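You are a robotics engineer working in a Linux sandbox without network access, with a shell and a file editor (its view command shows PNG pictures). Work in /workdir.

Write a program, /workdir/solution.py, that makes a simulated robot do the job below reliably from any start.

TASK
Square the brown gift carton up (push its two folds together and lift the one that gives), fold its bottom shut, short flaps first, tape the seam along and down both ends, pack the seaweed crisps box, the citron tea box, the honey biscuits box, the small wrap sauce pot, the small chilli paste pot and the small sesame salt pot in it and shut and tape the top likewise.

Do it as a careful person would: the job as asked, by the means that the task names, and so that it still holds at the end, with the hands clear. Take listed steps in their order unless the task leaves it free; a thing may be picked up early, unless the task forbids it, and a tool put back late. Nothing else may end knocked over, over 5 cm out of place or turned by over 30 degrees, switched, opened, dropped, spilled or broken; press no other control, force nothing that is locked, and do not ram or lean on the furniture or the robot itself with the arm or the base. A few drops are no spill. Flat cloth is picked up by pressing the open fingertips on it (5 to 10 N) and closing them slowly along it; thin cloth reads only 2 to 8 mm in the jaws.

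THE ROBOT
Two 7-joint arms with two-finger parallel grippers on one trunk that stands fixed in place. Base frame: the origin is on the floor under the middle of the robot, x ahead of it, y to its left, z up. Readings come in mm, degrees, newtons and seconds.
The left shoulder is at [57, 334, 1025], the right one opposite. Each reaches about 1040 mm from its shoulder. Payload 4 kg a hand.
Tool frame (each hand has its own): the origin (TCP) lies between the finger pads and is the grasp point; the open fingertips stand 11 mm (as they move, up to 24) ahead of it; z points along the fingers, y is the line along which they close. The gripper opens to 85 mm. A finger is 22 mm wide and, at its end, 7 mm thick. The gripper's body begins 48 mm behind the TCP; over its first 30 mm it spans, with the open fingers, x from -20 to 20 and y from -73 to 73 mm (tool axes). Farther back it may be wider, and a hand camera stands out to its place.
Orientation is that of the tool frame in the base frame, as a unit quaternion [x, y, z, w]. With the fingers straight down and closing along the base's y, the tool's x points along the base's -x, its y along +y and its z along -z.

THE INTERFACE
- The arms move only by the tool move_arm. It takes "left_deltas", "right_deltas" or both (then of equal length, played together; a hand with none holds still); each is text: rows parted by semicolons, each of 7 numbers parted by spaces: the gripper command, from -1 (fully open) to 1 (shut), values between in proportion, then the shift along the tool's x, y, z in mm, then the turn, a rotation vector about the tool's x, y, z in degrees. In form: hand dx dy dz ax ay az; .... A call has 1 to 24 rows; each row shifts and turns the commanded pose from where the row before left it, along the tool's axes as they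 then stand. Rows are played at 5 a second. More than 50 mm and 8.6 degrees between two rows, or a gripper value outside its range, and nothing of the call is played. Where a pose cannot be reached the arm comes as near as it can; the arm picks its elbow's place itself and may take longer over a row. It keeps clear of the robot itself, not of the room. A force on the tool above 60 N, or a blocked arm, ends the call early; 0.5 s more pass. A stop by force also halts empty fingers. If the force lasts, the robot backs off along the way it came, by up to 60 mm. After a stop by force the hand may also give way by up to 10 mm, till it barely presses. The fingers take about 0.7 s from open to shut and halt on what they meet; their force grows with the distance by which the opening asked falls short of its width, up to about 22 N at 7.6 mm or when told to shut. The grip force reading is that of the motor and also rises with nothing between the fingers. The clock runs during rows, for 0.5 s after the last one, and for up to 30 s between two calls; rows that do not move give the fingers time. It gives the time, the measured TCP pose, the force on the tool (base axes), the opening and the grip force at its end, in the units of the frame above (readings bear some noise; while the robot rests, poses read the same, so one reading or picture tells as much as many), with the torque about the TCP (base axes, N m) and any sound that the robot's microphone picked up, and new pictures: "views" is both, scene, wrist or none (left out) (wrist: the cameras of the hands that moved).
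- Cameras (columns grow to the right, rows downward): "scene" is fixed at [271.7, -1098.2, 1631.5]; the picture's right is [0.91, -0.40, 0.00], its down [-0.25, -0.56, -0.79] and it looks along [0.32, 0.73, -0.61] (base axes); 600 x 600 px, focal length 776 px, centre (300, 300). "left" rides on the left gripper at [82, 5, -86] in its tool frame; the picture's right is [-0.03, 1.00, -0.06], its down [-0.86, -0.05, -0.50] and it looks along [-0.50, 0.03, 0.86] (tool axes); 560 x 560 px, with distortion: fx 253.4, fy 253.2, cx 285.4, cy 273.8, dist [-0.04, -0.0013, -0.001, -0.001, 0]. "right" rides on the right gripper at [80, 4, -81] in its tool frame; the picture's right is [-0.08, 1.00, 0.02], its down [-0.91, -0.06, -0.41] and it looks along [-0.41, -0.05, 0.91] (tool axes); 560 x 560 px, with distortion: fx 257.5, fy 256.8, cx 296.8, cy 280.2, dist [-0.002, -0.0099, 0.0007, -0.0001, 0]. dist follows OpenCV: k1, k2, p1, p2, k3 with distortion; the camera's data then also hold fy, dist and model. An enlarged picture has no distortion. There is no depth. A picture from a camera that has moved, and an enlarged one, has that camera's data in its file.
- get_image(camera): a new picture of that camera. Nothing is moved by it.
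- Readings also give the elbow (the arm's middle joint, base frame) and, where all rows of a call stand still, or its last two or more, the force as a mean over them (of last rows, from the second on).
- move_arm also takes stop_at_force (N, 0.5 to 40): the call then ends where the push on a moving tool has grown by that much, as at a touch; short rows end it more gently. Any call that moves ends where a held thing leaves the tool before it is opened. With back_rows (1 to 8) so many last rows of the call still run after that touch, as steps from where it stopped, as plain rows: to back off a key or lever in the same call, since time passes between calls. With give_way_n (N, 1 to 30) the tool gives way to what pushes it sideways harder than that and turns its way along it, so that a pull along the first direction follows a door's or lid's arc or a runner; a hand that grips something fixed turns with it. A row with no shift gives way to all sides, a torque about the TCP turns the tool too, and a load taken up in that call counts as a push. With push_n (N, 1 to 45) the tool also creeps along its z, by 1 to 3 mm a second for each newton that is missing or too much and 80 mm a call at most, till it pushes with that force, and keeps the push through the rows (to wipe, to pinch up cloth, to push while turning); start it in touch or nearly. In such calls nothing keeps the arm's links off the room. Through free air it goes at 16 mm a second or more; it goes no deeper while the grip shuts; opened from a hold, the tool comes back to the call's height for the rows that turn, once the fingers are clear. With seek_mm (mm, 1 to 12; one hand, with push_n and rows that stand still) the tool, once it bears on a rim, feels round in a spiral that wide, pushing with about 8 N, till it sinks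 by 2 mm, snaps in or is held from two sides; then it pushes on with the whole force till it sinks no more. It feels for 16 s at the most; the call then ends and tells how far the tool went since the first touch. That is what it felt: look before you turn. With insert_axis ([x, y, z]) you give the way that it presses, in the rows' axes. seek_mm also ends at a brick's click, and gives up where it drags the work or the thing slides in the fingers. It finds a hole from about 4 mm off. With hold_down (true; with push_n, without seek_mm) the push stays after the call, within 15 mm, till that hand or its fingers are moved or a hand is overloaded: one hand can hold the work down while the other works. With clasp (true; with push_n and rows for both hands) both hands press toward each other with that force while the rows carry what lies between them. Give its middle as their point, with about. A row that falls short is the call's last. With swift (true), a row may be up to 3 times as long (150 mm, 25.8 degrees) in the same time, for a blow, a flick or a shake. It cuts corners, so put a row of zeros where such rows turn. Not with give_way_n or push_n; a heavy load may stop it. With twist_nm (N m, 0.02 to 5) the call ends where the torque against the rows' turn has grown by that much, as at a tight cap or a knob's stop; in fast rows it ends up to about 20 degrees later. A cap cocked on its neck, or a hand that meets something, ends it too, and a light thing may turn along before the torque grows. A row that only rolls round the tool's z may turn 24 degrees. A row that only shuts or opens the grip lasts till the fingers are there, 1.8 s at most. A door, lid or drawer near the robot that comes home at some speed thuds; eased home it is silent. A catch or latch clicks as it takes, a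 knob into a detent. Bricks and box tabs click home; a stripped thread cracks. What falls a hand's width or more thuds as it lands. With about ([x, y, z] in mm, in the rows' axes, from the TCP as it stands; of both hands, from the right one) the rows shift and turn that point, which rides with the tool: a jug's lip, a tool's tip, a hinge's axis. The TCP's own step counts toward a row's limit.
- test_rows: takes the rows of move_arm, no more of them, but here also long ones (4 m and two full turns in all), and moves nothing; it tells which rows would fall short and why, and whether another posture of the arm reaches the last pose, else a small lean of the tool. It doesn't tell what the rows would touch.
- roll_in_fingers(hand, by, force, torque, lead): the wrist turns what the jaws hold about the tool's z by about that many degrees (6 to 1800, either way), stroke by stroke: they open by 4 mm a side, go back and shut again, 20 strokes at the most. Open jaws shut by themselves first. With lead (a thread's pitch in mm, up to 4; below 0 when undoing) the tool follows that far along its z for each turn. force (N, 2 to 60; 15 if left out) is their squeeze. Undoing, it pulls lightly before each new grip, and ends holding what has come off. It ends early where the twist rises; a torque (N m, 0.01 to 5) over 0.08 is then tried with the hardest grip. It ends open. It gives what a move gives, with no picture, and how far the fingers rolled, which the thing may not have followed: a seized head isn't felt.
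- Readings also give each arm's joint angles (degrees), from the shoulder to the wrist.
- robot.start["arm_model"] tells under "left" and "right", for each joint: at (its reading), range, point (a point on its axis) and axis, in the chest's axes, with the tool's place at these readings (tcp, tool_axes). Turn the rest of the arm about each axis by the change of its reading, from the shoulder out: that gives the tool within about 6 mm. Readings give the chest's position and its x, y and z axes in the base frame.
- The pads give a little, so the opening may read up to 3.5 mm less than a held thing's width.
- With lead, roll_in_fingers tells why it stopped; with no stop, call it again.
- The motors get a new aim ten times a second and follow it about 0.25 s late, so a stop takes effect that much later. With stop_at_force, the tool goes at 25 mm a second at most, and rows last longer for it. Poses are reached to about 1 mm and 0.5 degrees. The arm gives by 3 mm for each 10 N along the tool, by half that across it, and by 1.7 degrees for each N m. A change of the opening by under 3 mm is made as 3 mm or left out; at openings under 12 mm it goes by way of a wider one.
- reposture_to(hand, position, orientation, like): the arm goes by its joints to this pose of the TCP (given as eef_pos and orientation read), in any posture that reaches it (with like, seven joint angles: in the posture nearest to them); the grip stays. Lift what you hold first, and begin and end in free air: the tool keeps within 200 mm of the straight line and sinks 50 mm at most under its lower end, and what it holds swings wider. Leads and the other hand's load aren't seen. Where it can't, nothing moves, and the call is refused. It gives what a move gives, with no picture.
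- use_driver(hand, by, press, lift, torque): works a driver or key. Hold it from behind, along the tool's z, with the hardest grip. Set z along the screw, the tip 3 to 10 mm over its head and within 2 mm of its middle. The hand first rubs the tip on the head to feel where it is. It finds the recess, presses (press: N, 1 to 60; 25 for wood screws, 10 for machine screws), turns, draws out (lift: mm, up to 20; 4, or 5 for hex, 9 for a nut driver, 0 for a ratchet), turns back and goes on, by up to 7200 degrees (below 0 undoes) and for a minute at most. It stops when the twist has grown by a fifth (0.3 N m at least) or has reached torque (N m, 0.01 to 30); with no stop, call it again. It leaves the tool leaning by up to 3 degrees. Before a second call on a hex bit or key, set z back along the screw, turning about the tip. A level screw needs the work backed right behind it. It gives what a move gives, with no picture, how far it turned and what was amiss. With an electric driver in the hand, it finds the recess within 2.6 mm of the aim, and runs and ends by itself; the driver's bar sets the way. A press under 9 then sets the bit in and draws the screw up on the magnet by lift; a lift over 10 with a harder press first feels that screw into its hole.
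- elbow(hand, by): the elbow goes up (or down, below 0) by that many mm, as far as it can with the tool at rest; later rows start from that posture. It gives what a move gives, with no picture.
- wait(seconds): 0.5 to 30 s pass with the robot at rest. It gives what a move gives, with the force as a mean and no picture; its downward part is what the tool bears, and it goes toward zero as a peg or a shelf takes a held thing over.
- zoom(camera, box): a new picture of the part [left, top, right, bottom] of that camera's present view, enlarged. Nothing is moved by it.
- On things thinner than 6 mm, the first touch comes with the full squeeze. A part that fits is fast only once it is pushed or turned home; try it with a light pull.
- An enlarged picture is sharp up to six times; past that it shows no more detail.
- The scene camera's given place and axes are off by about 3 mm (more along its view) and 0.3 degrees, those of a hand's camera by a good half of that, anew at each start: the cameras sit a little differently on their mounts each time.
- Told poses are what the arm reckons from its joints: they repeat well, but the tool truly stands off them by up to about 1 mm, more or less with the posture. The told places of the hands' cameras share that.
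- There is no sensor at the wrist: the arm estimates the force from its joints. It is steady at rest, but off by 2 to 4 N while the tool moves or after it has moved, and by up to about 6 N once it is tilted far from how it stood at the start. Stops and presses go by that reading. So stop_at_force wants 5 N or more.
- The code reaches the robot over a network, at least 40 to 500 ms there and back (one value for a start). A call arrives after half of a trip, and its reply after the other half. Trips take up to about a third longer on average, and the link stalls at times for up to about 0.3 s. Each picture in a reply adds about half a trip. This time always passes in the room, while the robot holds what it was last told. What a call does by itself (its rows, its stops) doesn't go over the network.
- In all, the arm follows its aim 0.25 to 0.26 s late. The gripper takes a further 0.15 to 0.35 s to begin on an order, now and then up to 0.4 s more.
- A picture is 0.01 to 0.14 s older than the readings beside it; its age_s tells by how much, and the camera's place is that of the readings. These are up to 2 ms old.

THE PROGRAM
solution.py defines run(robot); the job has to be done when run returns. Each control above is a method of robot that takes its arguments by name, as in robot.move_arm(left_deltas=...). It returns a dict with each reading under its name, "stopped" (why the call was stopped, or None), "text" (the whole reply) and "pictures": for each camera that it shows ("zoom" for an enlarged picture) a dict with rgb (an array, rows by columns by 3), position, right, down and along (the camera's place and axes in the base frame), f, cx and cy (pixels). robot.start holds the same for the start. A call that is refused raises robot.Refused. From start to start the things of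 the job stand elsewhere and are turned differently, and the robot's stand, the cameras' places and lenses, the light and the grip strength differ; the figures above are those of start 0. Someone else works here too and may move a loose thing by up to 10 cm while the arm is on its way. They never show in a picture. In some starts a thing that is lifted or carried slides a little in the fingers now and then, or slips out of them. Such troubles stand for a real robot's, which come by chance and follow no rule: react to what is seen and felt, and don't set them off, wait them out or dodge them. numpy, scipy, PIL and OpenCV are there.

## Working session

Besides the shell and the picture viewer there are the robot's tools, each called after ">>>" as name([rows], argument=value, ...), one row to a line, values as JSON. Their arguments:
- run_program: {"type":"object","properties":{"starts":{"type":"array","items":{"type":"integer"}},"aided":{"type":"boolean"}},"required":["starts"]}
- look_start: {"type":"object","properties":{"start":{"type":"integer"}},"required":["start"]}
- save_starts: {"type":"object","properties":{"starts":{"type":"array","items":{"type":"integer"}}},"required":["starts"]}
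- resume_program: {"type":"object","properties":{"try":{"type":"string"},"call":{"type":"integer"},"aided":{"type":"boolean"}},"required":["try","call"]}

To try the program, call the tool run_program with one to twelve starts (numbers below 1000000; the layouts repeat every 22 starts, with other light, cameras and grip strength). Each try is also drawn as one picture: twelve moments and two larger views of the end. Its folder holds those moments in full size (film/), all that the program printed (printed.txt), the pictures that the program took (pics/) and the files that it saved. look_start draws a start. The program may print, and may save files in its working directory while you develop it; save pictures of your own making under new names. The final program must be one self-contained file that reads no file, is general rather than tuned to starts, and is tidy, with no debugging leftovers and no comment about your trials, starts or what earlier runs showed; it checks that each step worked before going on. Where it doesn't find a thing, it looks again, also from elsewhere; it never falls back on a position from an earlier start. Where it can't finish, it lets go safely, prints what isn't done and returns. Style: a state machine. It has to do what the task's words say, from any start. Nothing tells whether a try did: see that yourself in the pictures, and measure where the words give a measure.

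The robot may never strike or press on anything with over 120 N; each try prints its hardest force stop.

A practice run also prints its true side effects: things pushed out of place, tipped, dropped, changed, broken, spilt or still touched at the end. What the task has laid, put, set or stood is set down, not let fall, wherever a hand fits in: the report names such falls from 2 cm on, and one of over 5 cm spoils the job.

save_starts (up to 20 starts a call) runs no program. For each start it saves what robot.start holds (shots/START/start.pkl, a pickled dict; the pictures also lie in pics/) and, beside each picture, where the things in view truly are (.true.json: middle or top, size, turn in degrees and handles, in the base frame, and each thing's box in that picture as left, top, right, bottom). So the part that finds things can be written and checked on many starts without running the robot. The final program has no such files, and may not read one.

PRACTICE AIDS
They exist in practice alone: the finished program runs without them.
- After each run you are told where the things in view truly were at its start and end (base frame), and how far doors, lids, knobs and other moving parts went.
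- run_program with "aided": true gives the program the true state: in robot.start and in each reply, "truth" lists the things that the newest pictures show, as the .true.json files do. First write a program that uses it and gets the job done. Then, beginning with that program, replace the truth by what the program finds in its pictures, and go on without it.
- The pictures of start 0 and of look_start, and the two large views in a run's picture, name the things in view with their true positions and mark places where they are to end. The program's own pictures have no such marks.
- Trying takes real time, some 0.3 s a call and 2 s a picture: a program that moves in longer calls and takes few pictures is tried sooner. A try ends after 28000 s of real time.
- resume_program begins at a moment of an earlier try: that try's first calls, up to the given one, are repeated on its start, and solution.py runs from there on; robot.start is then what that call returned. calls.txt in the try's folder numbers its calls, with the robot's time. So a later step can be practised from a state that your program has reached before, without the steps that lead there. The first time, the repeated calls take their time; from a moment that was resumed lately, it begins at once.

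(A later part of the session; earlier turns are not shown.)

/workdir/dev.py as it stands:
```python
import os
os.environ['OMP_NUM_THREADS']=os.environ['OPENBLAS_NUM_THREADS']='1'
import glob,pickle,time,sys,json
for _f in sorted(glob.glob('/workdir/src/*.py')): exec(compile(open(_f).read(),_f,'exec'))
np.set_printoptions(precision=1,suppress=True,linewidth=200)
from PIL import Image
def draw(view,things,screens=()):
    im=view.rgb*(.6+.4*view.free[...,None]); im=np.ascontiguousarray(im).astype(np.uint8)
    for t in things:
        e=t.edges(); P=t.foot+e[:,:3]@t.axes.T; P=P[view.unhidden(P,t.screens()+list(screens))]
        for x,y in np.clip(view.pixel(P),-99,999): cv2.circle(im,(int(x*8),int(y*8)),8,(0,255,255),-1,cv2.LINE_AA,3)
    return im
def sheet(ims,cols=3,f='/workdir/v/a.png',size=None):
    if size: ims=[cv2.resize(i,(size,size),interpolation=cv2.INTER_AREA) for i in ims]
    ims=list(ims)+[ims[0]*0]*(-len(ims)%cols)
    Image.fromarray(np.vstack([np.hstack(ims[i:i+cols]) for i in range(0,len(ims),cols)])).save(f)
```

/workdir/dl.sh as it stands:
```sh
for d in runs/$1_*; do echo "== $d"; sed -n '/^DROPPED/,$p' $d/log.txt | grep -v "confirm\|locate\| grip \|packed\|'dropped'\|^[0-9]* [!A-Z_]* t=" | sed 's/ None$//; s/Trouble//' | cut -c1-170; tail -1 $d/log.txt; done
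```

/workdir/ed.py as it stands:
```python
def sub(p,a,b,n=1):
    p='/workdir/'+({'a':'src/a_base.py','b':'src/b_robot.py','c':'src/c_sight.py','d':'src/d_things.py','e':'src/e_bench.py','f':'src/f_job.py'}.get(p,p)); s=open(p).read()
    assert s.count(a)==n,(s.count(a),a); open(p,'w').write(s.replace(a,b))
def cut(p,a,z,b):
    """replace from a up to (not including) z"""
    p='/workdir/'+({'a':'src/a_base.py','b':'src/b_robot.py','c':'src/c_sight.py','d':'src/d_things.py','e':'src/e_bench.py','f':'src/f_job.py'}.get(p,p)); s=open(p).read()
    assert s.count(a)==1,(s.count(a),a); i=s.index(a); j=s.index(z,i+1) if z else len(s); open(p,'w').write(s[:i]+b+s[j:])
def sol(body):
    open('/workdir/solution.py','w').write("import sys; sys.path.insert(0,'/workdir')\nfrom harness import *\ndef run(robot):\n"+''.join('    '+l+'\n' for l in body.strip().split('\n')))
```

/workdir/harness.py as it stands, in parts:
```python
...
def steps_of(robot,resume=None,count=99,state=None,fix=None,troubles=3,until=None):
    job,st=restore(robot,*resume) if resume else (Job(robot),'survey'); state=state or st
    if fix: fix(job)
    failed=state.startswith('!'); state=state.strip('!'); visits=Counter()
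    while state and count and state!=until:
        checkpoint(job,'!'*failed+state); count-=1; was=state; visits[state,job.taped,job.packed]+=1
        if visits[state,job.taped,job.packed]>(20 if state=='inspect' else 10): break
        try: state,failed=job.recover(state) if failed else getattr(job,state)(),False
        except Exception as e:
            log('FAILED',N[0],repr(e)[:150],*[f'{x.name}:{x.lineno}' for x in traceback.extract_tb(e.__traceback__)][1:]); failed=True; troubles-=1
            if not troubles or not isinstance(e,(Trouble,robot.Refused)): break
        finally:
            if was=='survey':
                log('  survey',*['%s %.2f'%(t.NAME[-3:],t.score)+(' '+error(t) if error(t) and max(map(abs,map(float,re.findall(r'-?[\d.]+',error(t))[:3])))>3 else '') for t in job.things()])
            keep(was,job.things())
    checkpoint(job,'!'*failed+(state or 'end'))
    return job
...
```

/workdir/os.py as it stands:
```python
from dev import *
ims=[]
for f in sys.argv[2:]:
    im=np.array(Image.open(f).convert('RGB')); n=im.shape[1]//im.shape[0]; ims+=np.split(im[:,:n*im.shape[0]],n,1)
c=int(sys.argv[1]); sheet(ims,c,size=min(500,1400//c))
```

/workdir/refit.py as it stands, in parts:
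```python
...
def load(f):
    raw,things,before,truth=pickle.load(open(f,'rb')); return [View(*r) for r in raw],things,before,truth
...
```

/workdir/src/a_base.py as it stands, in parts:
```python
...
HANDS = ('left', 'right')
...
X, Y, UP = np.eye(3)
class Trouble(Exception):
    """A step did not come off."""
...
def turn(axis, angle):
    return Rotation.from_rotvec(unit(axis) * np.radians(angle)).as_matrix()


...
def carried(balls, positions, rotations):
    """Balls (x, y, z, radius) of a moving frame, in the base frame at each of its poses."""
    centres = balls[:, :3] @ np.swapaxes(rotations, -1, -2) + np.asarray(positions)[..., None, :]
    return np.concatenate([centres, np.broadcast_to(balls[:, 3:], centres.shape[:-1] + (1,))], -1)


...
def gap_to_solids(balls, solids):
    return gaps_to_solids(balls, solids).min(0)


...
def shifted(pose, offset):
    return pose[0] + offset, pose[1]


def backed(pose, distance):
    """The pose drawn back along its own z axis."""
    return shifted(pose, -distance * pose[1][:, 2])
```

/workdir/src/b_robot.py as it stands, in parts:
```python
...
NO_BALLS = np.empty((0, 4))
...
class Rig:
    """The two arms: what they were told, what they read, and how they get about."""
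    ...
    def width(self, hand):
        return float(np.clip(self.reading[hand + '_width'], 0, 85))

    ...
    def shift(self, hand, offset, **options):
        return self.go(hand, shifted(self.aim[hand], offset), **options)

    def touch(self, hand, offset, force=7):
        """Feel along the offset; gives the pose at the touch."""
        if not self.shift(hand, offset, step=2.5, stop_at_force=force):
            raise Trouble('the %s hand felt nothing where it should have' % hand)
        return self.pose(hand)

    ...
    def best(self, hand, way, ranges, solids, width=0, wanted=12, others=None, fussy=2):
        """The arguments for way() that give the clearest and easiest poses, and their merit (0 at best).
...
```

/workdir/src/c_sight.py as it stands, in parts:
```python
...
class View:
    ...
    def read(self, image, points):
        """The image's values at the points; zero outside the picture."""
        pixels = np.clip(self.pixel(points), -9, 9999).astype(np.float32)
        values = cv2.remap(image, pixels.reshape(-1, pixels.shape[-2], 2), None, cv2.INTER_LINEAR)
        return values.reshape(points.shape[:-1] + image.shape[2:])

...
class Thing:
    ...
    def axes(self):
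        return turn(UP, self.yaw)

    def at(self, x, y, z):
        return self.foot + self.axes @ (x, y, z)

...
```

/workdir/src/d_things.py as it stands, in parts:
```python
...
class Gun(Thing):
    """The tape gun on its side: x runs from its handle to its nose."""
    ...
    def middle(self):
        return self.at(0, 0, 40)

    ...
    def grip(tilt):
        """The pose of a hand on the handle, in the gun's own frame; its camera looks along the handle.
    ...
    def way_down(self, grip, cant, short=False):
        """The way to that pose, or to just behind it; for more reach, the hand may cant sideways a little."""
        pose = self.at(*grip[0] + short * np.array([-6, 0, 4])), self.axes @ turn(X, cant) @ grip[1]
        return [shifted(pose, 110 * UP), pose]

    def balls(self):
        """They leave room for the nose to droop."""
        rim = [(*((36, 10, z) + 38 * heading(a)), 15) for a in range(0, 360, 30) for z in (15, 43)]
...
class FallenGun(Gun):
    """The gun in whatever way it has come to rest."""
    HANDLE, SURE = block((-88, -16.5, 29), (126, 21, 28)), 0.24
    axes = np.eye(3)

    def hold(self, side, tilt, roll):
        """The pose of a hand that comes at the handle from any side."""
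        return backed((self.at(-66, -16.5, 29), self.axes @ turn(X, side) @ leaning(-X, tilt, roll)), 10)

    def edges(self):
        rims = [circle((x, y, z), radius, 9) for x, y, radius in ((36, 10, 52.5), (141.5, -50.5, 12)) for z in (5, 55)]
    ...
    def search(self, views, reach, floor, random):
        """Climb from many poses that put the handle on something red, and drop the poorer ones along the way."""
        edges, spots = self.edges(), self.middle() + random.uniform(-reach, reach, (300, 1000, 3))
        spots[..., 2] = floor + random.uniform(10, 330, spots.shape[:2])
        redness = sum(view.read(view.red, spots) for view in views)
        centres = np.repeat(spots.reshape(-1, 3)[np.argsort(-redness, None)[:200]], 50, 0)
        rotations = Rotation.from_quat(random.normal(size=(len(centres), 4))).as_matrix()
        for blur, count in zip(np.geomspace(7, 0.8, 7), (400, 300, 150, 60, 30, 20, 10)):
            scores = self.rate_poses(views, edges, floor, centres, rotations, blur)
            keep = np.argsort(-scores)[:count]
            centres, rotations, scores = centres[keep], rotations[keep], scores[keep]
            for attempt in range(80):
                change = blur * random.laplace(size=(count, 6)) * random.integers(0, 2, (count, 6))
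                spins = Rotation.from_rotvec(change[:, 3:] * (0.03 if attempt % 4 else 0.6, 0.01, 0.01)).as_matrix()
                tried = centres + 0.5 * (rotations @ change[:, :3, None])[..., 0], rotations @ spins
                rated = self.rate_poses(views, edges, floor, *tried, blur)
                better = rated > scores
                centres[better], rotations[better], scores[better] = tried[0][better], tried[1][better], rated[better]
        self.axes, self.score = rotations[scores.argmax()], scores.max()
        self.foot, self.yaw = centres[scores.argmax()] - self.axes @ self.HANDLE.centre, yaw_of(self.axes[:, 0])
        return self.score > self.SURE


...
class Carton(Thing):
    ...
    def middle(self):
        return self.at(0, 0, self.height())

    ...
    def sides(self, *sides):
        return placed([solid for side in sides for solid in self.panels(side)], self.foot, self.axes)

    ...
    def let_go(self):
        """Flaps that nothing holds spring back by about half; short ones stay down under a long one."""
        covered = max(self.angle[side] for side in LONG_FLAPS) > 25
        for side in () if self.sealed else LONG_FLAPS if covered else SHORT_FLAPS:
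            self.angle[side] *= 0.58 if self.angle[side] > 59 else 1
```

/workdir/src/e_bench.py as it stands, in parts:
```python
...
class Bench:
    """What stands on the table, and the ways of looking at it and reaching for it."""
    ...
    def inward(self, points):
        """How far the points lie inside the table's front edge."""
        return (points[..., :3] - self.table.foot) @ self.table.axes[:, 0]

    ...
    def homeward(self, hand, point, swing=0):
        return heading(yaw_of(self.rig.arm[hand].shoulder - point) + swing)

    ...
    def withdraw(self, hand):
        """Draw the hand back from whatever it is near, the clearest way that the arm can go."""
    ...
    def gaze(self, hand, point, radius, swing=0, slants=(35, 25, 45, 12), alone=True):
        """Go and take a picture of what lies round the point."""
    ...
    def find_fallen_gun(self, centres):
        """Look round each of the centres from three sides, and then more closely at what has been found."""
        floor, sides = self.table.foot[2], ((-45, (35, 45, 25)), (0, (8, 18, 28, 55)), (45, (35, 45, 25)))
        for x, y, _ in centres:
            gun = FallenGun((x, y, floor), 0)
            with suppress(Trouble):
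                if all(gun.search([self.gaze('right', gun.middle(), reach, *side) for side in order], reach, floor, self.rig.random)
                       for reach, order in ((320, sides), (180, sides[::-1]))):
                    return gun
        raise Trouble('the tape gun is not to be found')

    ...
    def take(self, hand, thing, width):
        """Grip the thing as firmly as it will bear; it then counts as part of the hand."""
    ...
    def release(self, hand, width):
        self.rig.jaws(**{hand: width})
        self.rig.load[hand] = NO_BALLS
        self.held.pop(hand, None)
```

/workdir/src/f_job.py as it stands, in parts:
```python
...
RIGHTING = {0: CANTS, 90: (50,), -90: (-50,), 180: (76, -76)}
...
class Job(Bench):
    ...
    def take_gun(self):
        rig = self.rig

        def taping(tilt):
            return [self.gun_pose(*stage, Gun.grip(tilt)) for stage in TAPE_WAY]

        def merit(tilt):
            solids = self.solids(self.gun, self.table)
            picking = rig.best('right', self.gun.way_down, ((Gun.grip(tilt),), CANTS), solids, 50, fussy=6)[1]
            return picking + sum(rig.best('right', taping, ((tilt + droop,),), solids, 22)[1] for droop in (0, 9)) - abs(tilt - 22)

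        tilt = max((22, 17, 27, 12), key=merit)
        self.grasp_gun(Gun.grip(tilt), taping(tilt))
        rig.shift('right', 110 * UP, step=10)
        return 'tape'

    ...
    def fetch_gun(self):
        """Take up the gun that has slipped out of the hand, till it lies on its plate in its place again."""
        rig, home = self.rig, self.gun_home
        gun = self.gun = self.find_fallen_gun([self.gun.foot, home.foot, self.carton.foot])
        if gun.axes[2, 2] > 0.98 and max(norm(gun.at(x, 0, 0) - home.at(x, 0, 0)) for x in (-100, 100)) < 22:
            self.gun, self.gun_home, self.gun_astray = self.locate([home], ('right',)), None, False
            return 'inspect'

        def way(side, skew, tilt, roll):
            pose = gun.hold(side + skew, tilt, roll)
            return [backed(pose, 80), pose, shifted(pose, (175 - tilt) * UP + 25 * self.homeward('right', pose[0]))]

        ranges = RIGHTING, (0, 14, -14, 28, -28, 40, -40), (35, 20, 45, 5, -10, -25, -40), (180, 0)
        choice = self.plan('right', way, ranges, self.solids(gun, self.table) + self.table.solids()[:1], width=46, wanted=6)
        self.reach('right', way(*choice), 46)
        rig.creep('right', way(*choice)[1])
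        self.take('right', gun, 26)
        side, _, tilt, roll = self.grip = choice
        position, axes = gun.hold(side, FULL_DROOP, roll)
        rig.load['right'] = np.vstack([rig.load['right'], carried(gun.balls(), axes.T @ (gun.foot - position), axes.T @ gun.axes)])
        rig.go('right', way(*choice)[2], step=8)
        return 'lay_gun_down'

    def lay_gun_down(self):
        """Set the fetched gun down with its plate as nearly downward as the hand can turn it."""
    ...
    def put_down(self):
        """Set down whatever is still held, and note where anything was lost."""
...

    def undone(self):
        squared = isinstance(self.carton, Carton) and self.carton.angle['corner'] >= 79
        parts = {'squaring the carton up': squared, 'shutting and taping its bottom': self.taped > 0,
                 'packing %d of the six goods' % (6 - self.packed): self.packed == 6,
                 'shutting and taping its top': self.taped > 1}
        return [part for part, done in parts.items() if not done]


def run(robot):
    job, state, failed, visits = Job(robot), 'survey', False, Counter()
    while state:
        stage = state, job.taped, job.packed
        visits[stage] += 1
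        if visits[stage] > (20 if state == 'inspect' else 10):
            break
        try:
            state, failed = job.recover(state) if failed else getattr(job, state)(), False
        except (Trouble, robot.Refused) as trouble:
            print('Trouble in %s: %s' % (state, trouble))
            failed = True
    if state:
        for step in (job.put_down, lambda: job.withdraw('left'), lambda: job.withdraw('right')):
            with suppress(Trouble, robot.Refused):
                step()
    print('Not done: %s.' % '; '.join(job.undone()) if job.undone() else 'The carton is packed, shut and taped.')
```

View /workdir/v/a.png

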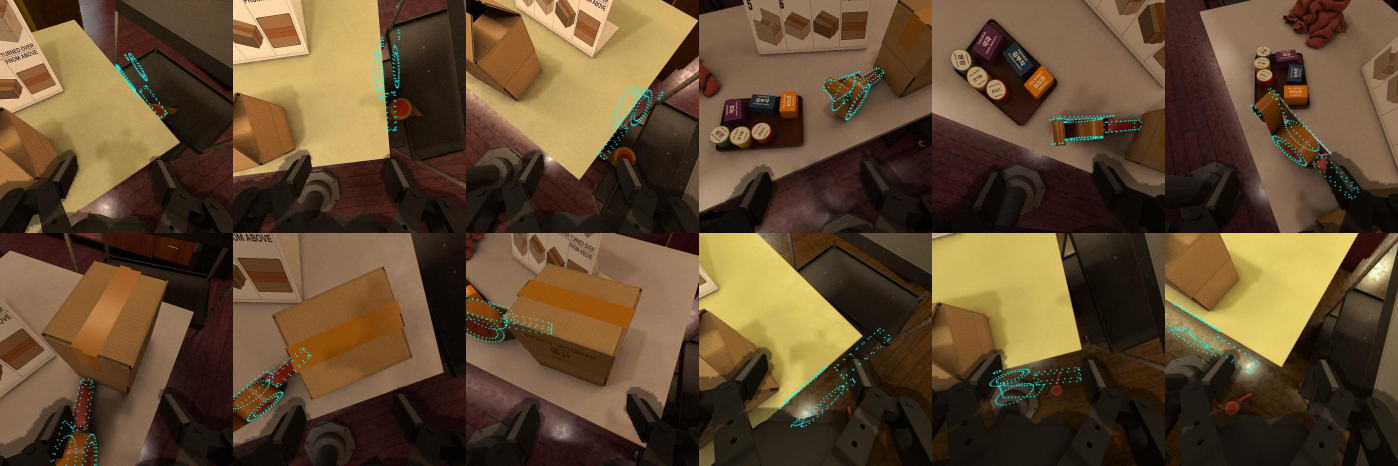

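```bash
cd /workdir && python3 - <<'E'
from ed import *
sub('d','''        return [shifted(pose, 110 * UP), pose]

    def balls(self):
        """They''','''        return [shifted(pose, (110 if short else 70) * UP), pose]

    def balls(self):
        """They''')
sub('f',"rig.shift('right', 110 * UP, step=10)","rig.shift('right', 70 * UP, step=10)")
sub('f',"self.take('right', gun, 26)","self.take('right', gun, 30)")
sub('d',"        return self.score > self.SURE\n","")
sub('d',"(126, 21, 28)), 0.24","(126, 21, 30)), 0.22")
cut('e',"                if all(gun.search(","        raise Trouble('the tape gun is not",'''                for reach, order in ((320, sides), (180, sides[::-1])):
                    gun.search([self.gaze('right', gun.middle(), reach, *side) for side in order], reach, floor, self.rig.random)
                if gun.score > gun.SURE:
                    return gun
''')
sub('d','''    def hold(self, side, tilt, roll):
        """The pose of a hand that comes at the handle from any side."""
        return backed((self.at(-66, -16.5, 29),''','''    def hold(self, side, tilt, roll, along=-66):
        """The pose of a hand that comes at the handle from any side."""
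        return backed((self.at(along, -16.5, 29),''')
E
cat > gf.py <<'E'
from dev import *
RESTS = {0: (0, 29), -90: (20.8, 49), 90: (6.8, 45.5), 180: (4, 29)}
rnd=np.random.default_rng(1); res=[]
def cases(n):
  for d in sorted(glob.glob('runs/065_*')):
    for c in re.findall(r'(?m)^(\d+) TAPE ',open(d+'/log.txt').read()):
        job,state=pickle.load(open(f'{d}/ck_{int(c):03d}.pkl','rb')); job.held={}; job.rig.load['right']=NO_BALLS; job.carton.let_go(); home=job.gun_home=job.gun_home or job.gun; k=0
        while k<n:
            roll=rnd.choice([0,0,-90,-90,90,180]); pitch,h=RESTS[roll]
            c=(home.foot+job.carton.foot)/2+rnd.normal(size=3)*(100,170,0)
            gun=FallenGun(c,0); gun.yaw=rnd.uniform(-180,180); gun.axes=turn(UP,gun.yaw)@turn(Y,-pitch)@turn(X,roll); gun.foot=c+h*UP-gun.axes@(0,0,29); job.gun=gun
            B=carried(Gun.balls(gun)[Gun.balls(gun)[:,2]>0],gun.foot,gun.axes)
            if gap_to_solids(B,job.solids(gun,job.table))<0 or job.inward(gun.at(30,0,0))<20 or (gun.at(30,0,0)-job.table.foot)@job.table.axes[:,1]<job.table.ends[0]: continue
            k+=1; yield job,gun,roll,d
if __name__=='__main__':
  for self,gun,r,d in cases(6):
    rig=self.rig
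    def way(along,side, skew, tilt, roll):
        pose = gun.hold(side + skew, tilt, roll,along)
        return [backed(pose, 80), pose, shifted(pose, (175 - tilt) * UP + 25 * self.homeward(H, pose[0]))]
    solids=self.solids(gun, self.table) + self.table.solids()[:1]; m=[]
    for H,al in (('right',(-66,)),('right',(-100,-135)),('left',(-66,-100,-135))):
        m.append(rig.best(H,way,(al,RIGHTING, (0, 14, -14, 28, -28, 40, -40), (35, 20, 45, 5, -10, -25, -40), (180, 0)),solids,50,6)[1] if not m or max(m)<-40 else m[-1])
    res.append(np.maximum.accumulate(m))
    if m[0]<-40: print(d[9:],r,(gun.at(-88,-16,29)-self.carton.foot)@self.carton.axes,'%.0f'%gun.yaw,np.array(m))
  print(len(res),(np.array(res)>-40).mean(0)*100)
E
time ./py gf.py
```

```text
start47 -90 [36.7 49.4 32.7] -68 [-inf -inf -inf]
start49 90 [216.7 261.5  19.2] -97 [-inf -inf -inf]
start49 180 [-31.6 177.   22.9] -71 [ -inf  -inf -36.6]
start51 0 [ 90.6 148.5  29. ] -120 [ -inf -26.9 -26.9]
start51 -90 [102.  126.   32.7] -117 [-74.6  -inf  -inf]
start57 90 [-86.9 181.6  19.2] -99 [ -inf -64.4 -32.4]
start59 -90 [46.  46.  32.7] -96 [-inf -inf -inf]
96 [92.7 93.8 95.8]
real	0m39.745s
user	0m39.696s
sys	0m0.043s
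```

```bash
cd /workdir && python3 - <<'E'
from ed import *
sub('d',', along=-66):','):'); sub('d','self.at(along, -16.5, 29)','self.at(-66, -16.5, 29)')
cut('gf.py',"if __name__",None,'''for n in ('creep','go','jaws','touch','squeeze'): setattr(Rig,n,lambda *a,**k:True)
Bench.reach=lambda *a,**k:None; Bench.find_fallen_gun=lambda s,c:s.gun
L=[]; _b=Rig.best
def best(*a,**k): L.append(_b(*a,**k)); return L[-1]
Rig.best=best; res={}
for job,gun,r,d in cases(4):
    try: job.fetch_gun()
    except Trouble: continue
    t=time.time()
    with suppress(Trouble): job.lay_gun_down()
    res.setdefault(job.grip[0],[]).append(L[-1][1])
    if L[-1][1]<-50: print(d[9:],r,job.grip,L[-1],'%.0fs'%(time.time()-t))
for k,v in res.items(): print(k,np.sort(v).round())
''')
E
time ./py gf.py
```

```text
90 [-13.  -8.  -5.  -4.  -4.  -4.  -4.  -4.  -3.  -3.  -3.  -2.  -2.  -2.   0.   0.   0.   0.   0.   0.   0.   0.   0.]
0 [-29. -28.  -6.  -6.  -5.  -3.  -3.  -2.  -2.   0.   0.   0.   0.   0.   0.   0.   0.   0.   0.   0.   0.   0.   0.]
180 [-2. -2. -2. -1. -0.  0.  0.]
-90 [-4 -4 -2 -2 -2  0]
real	0m25.297s
user	0m25.272s
sys	0m0.020s
```

```bash
cd /workdir && python3 - <<'E'
from ed import *
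sub('f','''    def undone(self):''','''    def give_up(self):
        """Let go safely: what cannot be put back is lowered onto whatever is under it."""
        with suppress(Trouble, self.rig.robot.Refused):
            self.put_down()
        for hand in HANDS:
            with suppress(Trouble, self.rig.robot.Refused):
                if hand in self.held:
                    self.rig.touch(hand, (self.table.foot[2] - self.rig.pose(hand)[0][2]) * UP)
                    self.release(hand, min(85, self.rig.width(hand) + 12))
                if self.table:
                    self.withdraw(hand)

    def undone(self):''')
sub('f','''        for step in (job.put_down, lambda: job.withdraw('left'), lambda: job.withdraw('right')):
            with suppress(Trouble, robot.Refused):
                step()
''','''        job.give_up()
''')
sub('f',"'shutting and taping its top': self.taped > 1}","'shutting and taping its top': self.taped > 1, 'putting the tape gun back': not self.gun_home}")
sub('harness.py',"if not troubles or not","if not troubles or 'gun is not to be' in str(e) or not")
E
sed -i 's/packed\\|/packed\\|rip\\|REFUSED\\|/' dl.sh
```

```text
(no output)
```

>>> run_program(starts=[14,2,8,13], aided=true)

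```text
start 14: the program ran to its end; ended at 828 s after 314 calls; force stops 0; side effects: none; picture: runs/068_start14/film.png
truly, at the start (base frame, mm): brown gift carton middle [681.0, -175.0, 733.0], turned -86.0 degrees; seaweed crisps box middle [611.0, 87.0, 753.0], turned -14.0 degrees; brown gift carton inside top [642.0, -177.0, 814.0], turned -86.0 degrees; citron tea box middle [665.0, 224.0, 753.0], turned -102.0 degrees; honey biscuits box middle [648.0, 145.0, 753.0], turned -5.0 degrees; small wrap sauce pot middle [729.0, 109.0, 753.0], turned 18.0 degrees; small chilli paste pot middle [746.0, 195.0, 753.0], turned 172.0 degrees; small sesame salt pot middle [692.0, 34.0, 753.0], turned -120.0 degrees; brown gift carton left bottom flap middle [597.0, -155.0, 739.0], turned to 0.0 degrees (shut 90.0, open 0.0); brown gift carton front bottom flap middle [595.0, -180.0, 733.0], turned to 0.0 degrees (shut 90.0, open 0.0); brown gift carton back bottom flap middle [605.0, -340.0, 742.0], turned to 0.0 degrees (shut 90.0, open 0.0); brown gift carton left wall middle [680.0, -150.0, 739.0], turned to 2.0 degrees (shut 90.0, open 0.0); brown gift carton right bottom flap middle [611.0, -365.0, 735.0], turned to -0.0 degrees (shut 90.0, open 0.0); brown gift carton back wall middle [692.0, -334.0, 742.0], turned to 178.0 degrees (shut 90.0, open 0.0); brown gift carton right wall middle [693.0, -360.0, 735.0], turned to 2.0 degrees (shut 90.0, open 0.0); brown gift carton left top flap middle [762.0, -144.0, 739.0], turned to 0.0 degrees (shut 90.0, open 0.0)
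truly, at the end (base frame, mm): brown gift carton middle [580.0, -207.0, 857.0], turned -91.0 degrees; seaweed crisps box middle [611.0, 87.0, 753.0], turned -14.0 degrees; citron tea box middle [665.0, 224.0, 753.0], turned -102.0 degrees; honey biscuits box middle [648.0, 145.0, 753.0], turned -5.0 degrees; small wrap sauce pot middle [729.0, 109.0, 753.0], turned 18.0 degrees; small chilli paste pot middle [746.0, 195.0, 753.0], turned 172.0 degrees; small sesame salt pot middle [692.0, 34.0, 753.0], turned -120.0 degrees; brown gift carton back bottom flap middle [712.0, -212.0, 928.0], turned to 52.4 degrees (shut 90.0, open 0.0); brown gift carton back wall middle [744.0, -213.0, 857.0], turned to 91.7 degrees (shut 90.0, open 0.0); brown gift carton right bottom flap middle [663.0, -276.0, 900.0], turned to 88.5 degrees (shut 90.0, open 0.0); red tape gun middle [805.0, -249.0, 780.0], turned -108.0 degrees; brown gift carton right wall middle [661.0, -317.0, 857.0], turned to 88.3 degrees (shut 90.0, open 0.0); brown gift carton front bottom flap middle [613.0, -207.0, 928.0], turned to 52.5 degrees (shut 90.0, open 0.0); brown gift carton left bottom flap middle [662.0, -143.0, 900.0], turned to 88.5 degrees (shut 90.0, open 0.0); brown gift carton back top flap middle [743.0, -213.0, 771.0], turned to 1.3 degrees (shut 90.0, open 0.0); carton leaflet middle [1003.0, -185.0, 864.0], turned -80.0 degrees
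truly, parts that move: brown gift carton left bottom flap turns from 90 (shut) to 0 (open) degrees: 0 at the start, 0 to 91.5 on the way, 88.5 at the end; brown gift carton front bottom flap turns from 90 (shut) to 0 (open) degrees: 0 at the start, -0.3 to 90.3 on the way, 52.5 at the end; brown gift carton back bottom flap turns from 90 (shut) to 0 (open) degrees: 0 at the start, 0 to 90.3 on the way, 52.4 at the end; brown gift carton left wall turns from 90 (shut) to 0 (open) degrees: 2 at the start, 2 to 90.3 on the way, 88.3 at the end; brown gift carton right bottom flap turns from 90 (shut) to 0 (open) degrees: -0 at the start, -0 to 91.7 on the way, 88.5 at the end; brown gift carton back wall turns from 90 (shut) to 0 (open) degrees: 178 at the start, 45 to 178 on the way, 91.7 at the end; brown gift carton right wall turns from 90 (shut) to 0 (open) degrees: 2 at the start, 2 to 135 on the way, 88.3 at the end; brown gift carton left top flap turns from 90 (shut) to 0 (open) degrees: 0 at the start, 0 to 0 on the way, 0 at the end

start 2: the program ran to its end; ended at 1079 s after 386 calls; force stops 0; side effects: none; picture: runs/068_start2/film.png
truly, at the start (base frame, mm): brown gift carton middle [669.0, -205.0, 748.0], turned -92.0 degrees; seaweed crisps box middle [694.0, 50.0, 768.0], turned 136.0 degrees; brown gift carton inside top [629.0, -204.0, 830.0], turned -92.0 degrees; citron tea box middle [765.0, 76.0, 768.0], turned -46.0 degrees; honey biscuits box middle [617.0, 16.0, 768.0], turned 133.0 degrees; small wrap sauce pot middle [651.0, 115.0, 768.0], turned 30.0 degrees; small chilli paste pot middle [725.0, 161.0, 768.0], turned 15.0 degrees; small sesame salt pot middle [579.0, 106.0, 768.0], turned 179.0 degrees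; brown gift carton left bottom flap middle [588.0, -177.0, 755.0], turned to 0.0 degrees (shut 90.0, open 0.0); brown gift carton front bottom flap middle [583.0, -202.0, 748.0], turned to 0.0 degrees (shut 90.0, open 0.0); brown gift carton left wall middle [670.0, -180.0, 755.0], turned to 2.0 degrees (shut 90.0, open 0.0); brown gift carton back bottom flap middle [576.0, -361.0, 757.0], turned to 0.0 degrees (shut 90.0, open 0.0); brown gift carton right bottom flap middle [579.0, -387.0, 751.0], turned to -0.0 degrees (shut 90.0, open 0.0); brown gift carton back wall middle [662.0, -365.0, 757.0], turned to 178.0 degrees (shut 90.0, open 0.0); brown gift carton left top flap middle [752.0, -183.0, 755.0], turned to 0.0 degrees (shut 90.0, open 0.0); goods tray middle [680.0, 85.0, 752.0], turned 115.0 degrees
truly, at the end (base frame, mm): brown gift carton middle [573.0, -242.0, 873.0], turned -89.0 degrees; seaweed crisps box middle [694.0, 50.0, 768.0], turned 136.0 degrees; brown gift carton inside top [654.0, -241.0, 912.0], turned -89.0 degrees; citron tea box middle [765.0, 76.0, 768.0], turned -46.0 degrees; honey biscuits box middle [617.0, 16.0, 768.0], turned 133.0 degrees; small wrap sauce pot middle [651.0, 115.0, 768.0], turned 30.0 degrees; small chilli paste pot middle [725.0, 161.0, 768.0], turned 15.0 degrees; small sesame salt pot middle [579.0, 106.0, 768.0], turned 179.0 degrees; brown gift carton left bottom flap middle [654.0, -175.0, 914.0], turned to 90.0 degrees (shut 90.0, open 0.0); brown gift carton front bottom flap middle [613.0, -241.0, 918.0], turned to 90.3 degrees (shut 90.0, open 0.0); brown gift carton left wall middle [653.0, -134.0, 873.0], turned to 89.9 degrees (shut 90.0, open 0.0); brown gift carton right bottom flap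 middle [655.0, -307.0, 914.0], turned to 90.0 degrees (shut 90.0, open 0.0); brown gift carton back bottom flap middle [696.0, -241.0, 918.0], turned to 90.3 degrees (shut 90.0, open 0.0); brown gift carton right wall middle [656.0, -348.0, 873.0], turned to 89.9 degrees (shut 90.0, open 0.0); brown gift carton left top flap middle [653.0, -134.0, 790.0], turned to -0.0 degrees (shut 90.0, open 0.0); brown gift carton front top flap middle [573.0, -242.0, 786.0], turned to 1.0 degrees (shut 90.0, open 0.0)
truly, parts that move: brown gift carton left bottom flap turns from 90 (shut) to 0 (open) degrees: 0 at the start, 0 to 91.1 on the way, 90 at the end; brown gift carton front bottom flap turns from 90 (shut) to 0 (open) degrees: 0 at the start, -1.3 to 90.3 on the way, 90.3 at the end; brown gift carton left wall turns from 90 (shut) to 0 (open) degrees: 2 at the start, 2 to 91.3 on the way, 89.9 at the end; brown gift carton back bottom flap turns from 90 (shut) to 0 (open) degrees: 0 at the start, 0 to 90.3 on the way, 90.3 at the end; brown gift carton right bottom flap turns from 90 (shut) to 0 (open) degrees: -0 at the start, -0 to 90.9 on the way, 90 at the end; brown gift carton back wall turns from 90 (shut) to 0 (open) degrees: 178 at the start, 45 to 178 on the way, 90.1 at the end; brown gift carton left top flap turns from 90 (shut) to 0 (open) degrees: 0 at the start, 0 to 0 on the way, -0 at the end; brown gift carton right wall turns from 90 (shut) to 0 (open) degrees: 2 at the start, 2 to 135 on the way, 89.9 at the end

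start 8: the program ran to its end; ended at 1372 s after 464 calls; force stops 0; side effects: none; picture: runs/068_start8/film.png
truly, at the start (base frame, mm): brown gift carton middle [687.0, -163.0, 737.0], turned -72.0 degrees; seaweed crisps box middle [600.0, 79.0, 757.0], turned -58.0 degrees; brown gift carton inside top [649.0, -175.0, 819.0], turned -72.0 degrees; citron tea box middle [760.0, 137.0, 757.0], turned 104.0 degrees; honey biscuits box middle [676.0, 100.0, 757.0], turned -23.0 degrees; small wrap sauce pot middle [716.0, 214.0, 757.0], turned -25.0 degrees; small chilli paste pot middle [566.0, 147.0, 757.0], turned 158.0 degrees; small sesame salt pot middle [649.0, 175.0, 757.0], turned 66.0 degrees; goods tray middle [672.0, 141.0, 741.0], turned 113.0 degrees; brown gift carton left bottom flap middle [601.0, -164.0, 744.0], turned to 0.0 degrees (shut 90.0, open 0.0); brown gift carton front bottom flap middle [605.0, -189.0, 737.0], turned to 0.0 degrees (shut 90.0, open 0.0); brown gift carton left wall middle [679.0, -139.0, 744.0], turned to 2.0 degrees (shut 90.0, open 0.0); brown gift carton back bottom flap middle [654.0, -341.0, 747.0], turned to 0.0 degrees (shut 90.0, open 0.0)
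truly, at the end (base frame, mm): brown gift carton middle [581.0, -197.0, 862.0], turned -90.0 degrees; seaweed crisps box middle [600.0, 79.0, 757.0], turned -58.0 degrees; brown gift carton inside top [663.0, -197.0, 902.0], turned -90.0 degrees; citron tea box middle [760.0, 137.0, 757.0], turned 104.0 degrees; honey biscuits box middle [676.0, 100.0, 757.0], turned -23.0 degrees; small wrap sauce pot middle [716.0, 214.0, 757.0], turned -25.0 degrees; small chilli paste pot middle [566.0, 147.0, 757.0], turned 158.0 degrees; small sesame salt pot middle [649.0, 175.0, 757.0], turned 66.0 degrees; brown gift carton left bottom flap middle [662.0, -134.0, 904.0], turned to 90.0 degrees (shut 90.0, open 0.0); brown gift carton front bottom flap middle [621.0, -197.0, 907.0], turned to 90.3 degrees (shut 90.0, open 0.0); brown gift carton left wall middle [663.0, -93.0, 862.0], turned to 88.3 degrees (shut 90.0, open 0.0); brown gift carton right bottom flap middle [663.0, -266.0, 904.0], turned to 90.0 degrees (shut 90.0, open 0.0); brown gift carton right wall middle [662.0, -307.0, 862.0], turned to 88.3 degrees (shut 90.0, open 0.0); brown gift carton back bottom flap middle [704.0, -202.0, 907.0], turned to 90.3 degrees (shut 90.0, open 0.0); brown gift carton left top flap middle [663.0, -93.0, 780.0], turned to -0.0 degrees (shut 90.0, open 0.0); brown gift carton front top flap middle [581.0, -197.0, 776.0], turned to 0.4 degrees (shut 90.0, open 0.0)
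truly, parts that move: brown gift carton left bottom flap turns from 90 (shut) to 0 (open) degrees: 0 at the start, 0 to 92.4 on the way, 90 at the end; brown gift carton front bottom flap turns from 90 (shut) to 0 (open) degrees: 0 at the start, -0.3 to 90.3 on the way, 90.3 at the end; brown gift carton left wall turns from 90 (shut) to 0 (open) degrees: 2 at the start, 2 to 91.2 on the way, 88.3 at the end; brown gift carton back bottom flap turns from 90 (shut) to 0 (open) degrees: 0 at the start, 0 to 90.3 on the way, 90.3 at the end; brown gift carton right bottom flap turns from 90 (shut) to 0 (open) degrees: -0 at the start, -0 to 92.4 on the way, 90 at the end; brown gift carton right wall turns from 90 (shut) to 0 (open) degrees: 2 at the start, 2 to 135 on the way, 88.3 at the end; brown gift carton back wall turns from 90 (shut) to 0 (open) degrees: 178 at the start, 45 to 178 on the way, 91.7 at the end; brown gift carton back top flap turns from 90 (shut) to 0 (open) degrees: 0 at the start, -0.1 to 1.8 on the way, 1 at the end

start 13: the program ran to its end; ended at 1204 s after 424 calls; force stops 0; side effects: gift gun on the floor; picture: runs/068_start13/film.png
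truly, at the start (base frame, mm): brown gift carton middle [646.0, -16.0, 739.0], turned -79.0 degrees; seaweed crisps box middle [583.0, 181.0, 759.0], turned 112.0 degrees; brown gift carton inside top [607.0, -24.0, 820.0], turned -79.0 degrees; citron tea box middle [748.0, 171.0, 759.0], turned -89.0 degrees; honey biscuits box middle [648.0, 179.0, 759.0], turned 108.0 degrees; small wrap sauce pot middle [592.0, 265.0, 759.0], turned 16.0 degrees; small chilli paste pot middle [762.0, 264.0, 759.0], turned 179.0 degrees; small sesame salt pot middle [686.0, 263.0, 759.0], turned -40.0 degrees; brown gift carton left bottom flap middle [560.0, -7.0, 745.0], turned to 0.0 degrees (shut 90.0, open 0.0); brown gift carton front bottom flap middle [561.0, -33.0, 739.0], turned to 0.0 degrees (shut 90.0, open 0.0); goods tray middle [671.0, 217.0, 743.0], turned 84.0 degrees; brown gift carton back bottom flap middle [592.0, -189.0, 748.0], turned to 0.0 degrees (shut 90.0, open 0.0); brown gift carton left wall middle [641.0, 9.0, 745.0], turned to 2.0 degrees (shut 90.0, open 0.0); brown gift carton right bottom flap middle [600.0, -213.0, 741.0], turned to -0.0 degrees (shut 90.0, open 0.0); brown gift carton back wall middle [676.0, -173.0, 748.0], turned to 178.0 degrees (shut 90.0, open 0.0); brown gift carton right wall middle [681.0, -198.0, 741.0], turned to 2.0 degrees (shut 90.0, open 0.0)
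truly, at the end (base frame, mm): brown gift carton middle [573.0, -84.0, 863.0], turned -73.0 degrees; seaweed crisps box middle [583.0, 181.0, 759.0], turned 112.0 degrees; brown gift carton inside top [651.0, -60.0, 903.0], turned -73.0 degrees; citron tea box middle [748.0, 171.0, 759.0], turned -89.0 degrees; honey biscuits box middle [648.0, 179.0, 759.0], turned 108.0 degrees; small wrap sauce pot middle [592.0, 265.0, 759.0], turned 16.0 degrees; small chilli paste pot middle [762.0, 264.0, 759.0], turned 179.0 degrees; small sesame salt pot middle [686.0, 263.0, 759.0], turned -40.0 degrees; brown gift carton left wall middle [620.0, 42.0, 863.0], turned to 89.8 degrees (shut 90.0, open 0.0); brown gift carton left bottom flap middle [632.0, 3.0, 905.0], turned to 90.0 degrees (shut 90.0, open 0.0); brown gift carton front bottom flap middle [612.0, -72.0, 909.0], turned to 90.3 degrees (shut 90.0, open 0.0); brown gift carton left top flap middle [620.0, 42.0, 781.0], turned to 0.0 degrees (shut 90.0, open 0.0); brown gift carton back bottom flap middle [691.0, -49.0, 909.0], turned to 90.3 degrees (shut 90.0, open 0.0); brown gift carton back wall middle [730.0, -37.0, 863.0], turned to 90.2 degrees (shut 90.0, open 0.0); brown gift carton right bottom flap middle [671.0, -124.0, 905.0], turned to 90.0 degrees (shut 90.0, open 0.0); brown gift carton front top flap middle [573.0, -84.0, 777.0], turned to 0.3 degrees (shut 90.0, open 0.0)
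truly, parts that move: brown gift carton left bottom flap turns from 90 (shut) to 0 (open) degrees: 0 at the start, 0 to 92.8 on the way, 90 at the end; brown gift carton front bottom flap turns from 90 (shut) to 0 (open) degrees: 0 at the start, -0.6 to 90.3 on the way, 90.3 at the end; brown gift carton back bottom flap turns from 90 (shut) to 0 (open) degrees: 0 at the start, 0 to 90.3 on the way, 90.3 at the end; brown gift carton left wall turns from 90 (shut) to 0 (open) degrees: 2 at the start, 2 to 90.8 on the way, 89.8 at the end; brown gift carton right bottom flap turns from 90 (shut) to 0 (open) degrees: -0 at the start, -0 to 91.5 on the way, 90 at the end; brown gift carton back wall turns from 90 (shut) to 0 (open) degrees: 178 at the start, 45 to 178 on the way, 90.2 at the end; brown gift carton right wall turns from 90 (shut) to 0 (open) degrees: 2 at the start, 2 to 135 on the way, 89.8 at the end; brown gift carton back top flap turns from 90 (shut) to 0 (open) degrees: 0 at the start, 0 to 3.1 on the way, 2.9 at the end
```

```bash
cd /workdir && ./dl.sh 068 | awk '/search/{if(++n%2)next}1'
```

```text
== runs/068_start13
DROPPED 160 [710.1 -404.3 1036.2]
   184 search 0.35 [688.1 -492.4 770.4] [77.9 -19. -89.8] ([[687.0, -492.0, 769.0]], 78.0, 90)
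   plan (90, 0, 20, 180)
   211 search 0.52 [615. -395.7 766.2] [14.4 -0.4 -1.1]
DROPPED 257 [731.6 -407.1 978.2]
   283 search 0.34 [734.2 -358.4 905.1] [78.2 48.8 -90.2]
   plan (0, 0, 35, 180)
   311 search 0.53 [616.2 -395.8 766.6] [14.8 -0.3 -0.5]
   371 lead:445 heard: snap
   373 stow_gun:500 heard: thud
   374 stow_gun:500 heard: thud, thud
DROPPED 374 [683.2 -294.6 1058.]
   397 search 0.10 [660.8 -111.8 916.9] [109.1 -3.3 -138.4]
   411 search 0.13 [845.5 -622.1 1005.6] [-147.1 39. -61.5]
   424 search 0.11 [763.9 203.1 757.5] [-96. -7. 106.5]
FAILED 424 ('the tape gun is not to be found') fetch_gun:510 find_fallen_gun:150
424 !FETCH_GUN t=1204 real=1578
== runs/068_start14
DROPPED 173 [707.3 -514.6 981.5]
   195 search 0.47 [893.5 -532.3 763.8] [128.3 1.4 -1.5]
   plan (0, 0, -40, 180)
   230 search 0.51 [651.6 -497.5 757.9] [-31.6 -0.7 0.7]
DROPPED 258 [703.6 -500.5 971.4]
   281 search 0.14 [963.2 -371. 769.7] [104.3 -3.5 69.9] ([[834.0, -161.0, 763.0]], -108.0, 90)
   294 search 0.14 [963.5 -371.9 784.9] [104.7 -0.1 74.9] ([[834.0, -161.0, 763.0]], -108.0, 90)
   307 search 0.11 [964.8 -372.4 781.8] [105.2 -0.1 72.4] ([[834.0, -161.0, 763.0]], -108.0, 90)
FAILED 307 ('the tape gun is not to be found') fetch_gun:510 find_fallen_gun:150
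307 !FETCH_GUN t=827 real=1031
== runs/068_start2
DROPPED 133 [683.8 -627.7 923.4]
   157 search 0.46 [632.4 -794.4 780.9] [48.3 0.2 -0.2] ([[634.0, -792.0, 775.0]], 48.0, 0)
   plan (0, -14, 35, 180)
   183 search 0.51 [632.6 -596.3 778.] [6.6 -0.2 0.3]
DROPPED 208 [688.3 -598.9 1022.4]
   232 search 0.31 [686.6 -689.4 780.9] [86.8 -20.8 -90.2]
   plan (0, 28, 20, 180)
   260 search 0.51 [636.5 -597.3 777.6] [6.2 -0.3 0.4]
   323 lead:445 heard: snap
DROPPED 327 [831.5 -351.9 1021.9]
   351 search 0.37 [754.4 -580.8 778.] [59.6 -20.7 -89.8]
   plan (90, -14, 35, 180)
   380 search 0.51 [621.5 -596.1 778.5] [5.1 -0.1 0.5]
386 CHECK_TAPE t=1079 real=1369
== runs/068_start8
DROPPED 175 [695.8 -570.6 903.2]
   200 search 0.46 [732.6 -751.5 767.2] [67.3 1. -0.3] ([[734.0, -751.0, 764.0]], 67.0, 0)
   plan (0, -28, 20, 180)
   228 search 0.50 [656.6 -515.5 766.3] [-2.6 0.6 -0.2]
DROPPED 253 [704.1 -559.4 969.9]
   277 search 0.25 [768.6 -672.7 763.3] [94.7 -21.5 -89.9] ([[772.0, -671.0, 757.0]], 96.0, 90)
   plan (0, 28, 5, 180)
   307 search 0.52 [662.1 -516.9 767.] [0.3 0.8 -0.3]
   368 lead:445 heard: snap
DROPPED 373 [752.1 -398.1 986.3]
   398 search 0.47 [693.3 -581.9 766.1] [38.5 0.7 -1.2]
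   plan (0, 0, 35, 180)
   405 lay_gun_down:545 heard: thud
FAILED 405 ('the right hand has lost what it held') lay_gun_down:545 reach:63 approach:305 travel:136 travel:349 heed:190
   428 search 0.48 [720.4 -590.2 767.9] [36.1 1.1 -1.3]
   plan (0, 0, 35, 180)
   457 search 0.51 [661.7 -517.3 765.3] [0.4 0.5 -0.]
463 CHECK_TAPE t=1371 real=1717
```

```bash
cd /workdir && ls runs/068_start14/o_*search* | tail -6 | tr '\n' ' '; ./py os.py 6 $(ls runs/068_start14/o_*search* | tail -6 | sed -n '1p;2p;5p;6p')
```

```text
runs/068_start14/o_273_search.jpg runs/068_start14/o_281_search.jpg runs/068_start14/o_287_search.jpg runs/068_start14/o_294_search.jpg runs/068_start14/o_301_search.jpg runs/068_start14/o_307_search.jpg 
```

View /workdir/v/a.png

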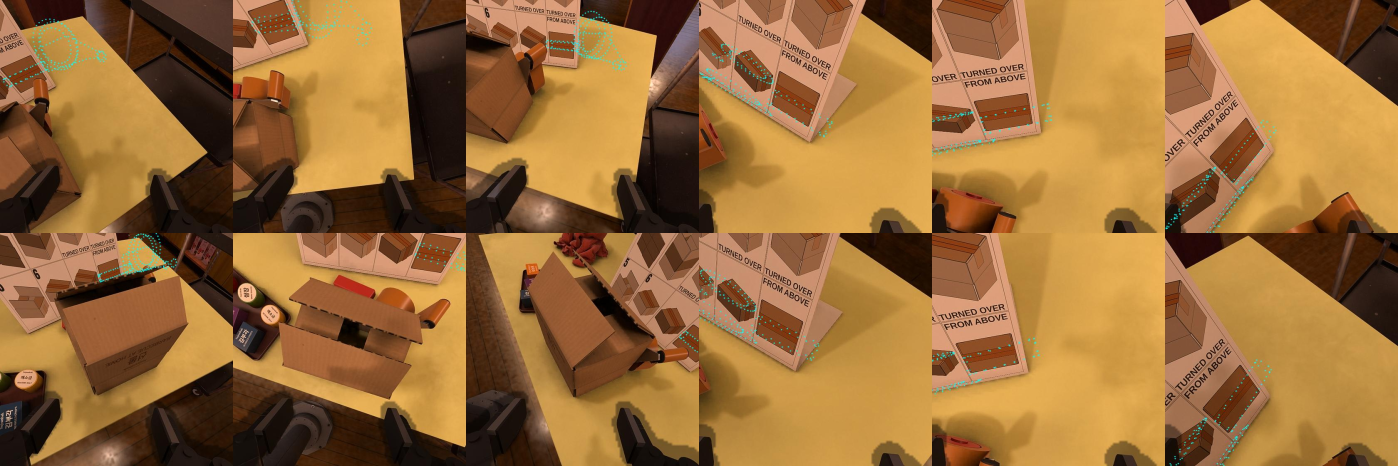

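```bash
cd /workdir && python3 - <<'E'
from ed import *
sub('f','[self.gun.foot, home.foot, self.carton.foot]','[self.gun.foot, home.foot, self.carton.at(0, 180, 0), self.carton.at(-200, 0, 0)]')
sol("steps_of(robot,troubles=10)")
E
rm -rf src_bak10; cp -r src src_bak10; cat bs.sh
```

```text
#!/bin/bash
# only the failures of a run
for d in /workdir/runs/${1}*; do echo -n "== $(basename $d) "; awk '/^[0-9]+ /{s=$1":"tolower($2); t=$3" "$4; if($2~/BRING|DRAW|PRESS|FETCH/) printf "%s ",s} /^FAILED/{printf "\n  %s\n",substr($0,1,200)} / grip /{printf "(%s) ",$NF} /heard/&&!/rip|snap/{printf "[%s] ",$0} END{print s,t}' $d/log.txt; done
```

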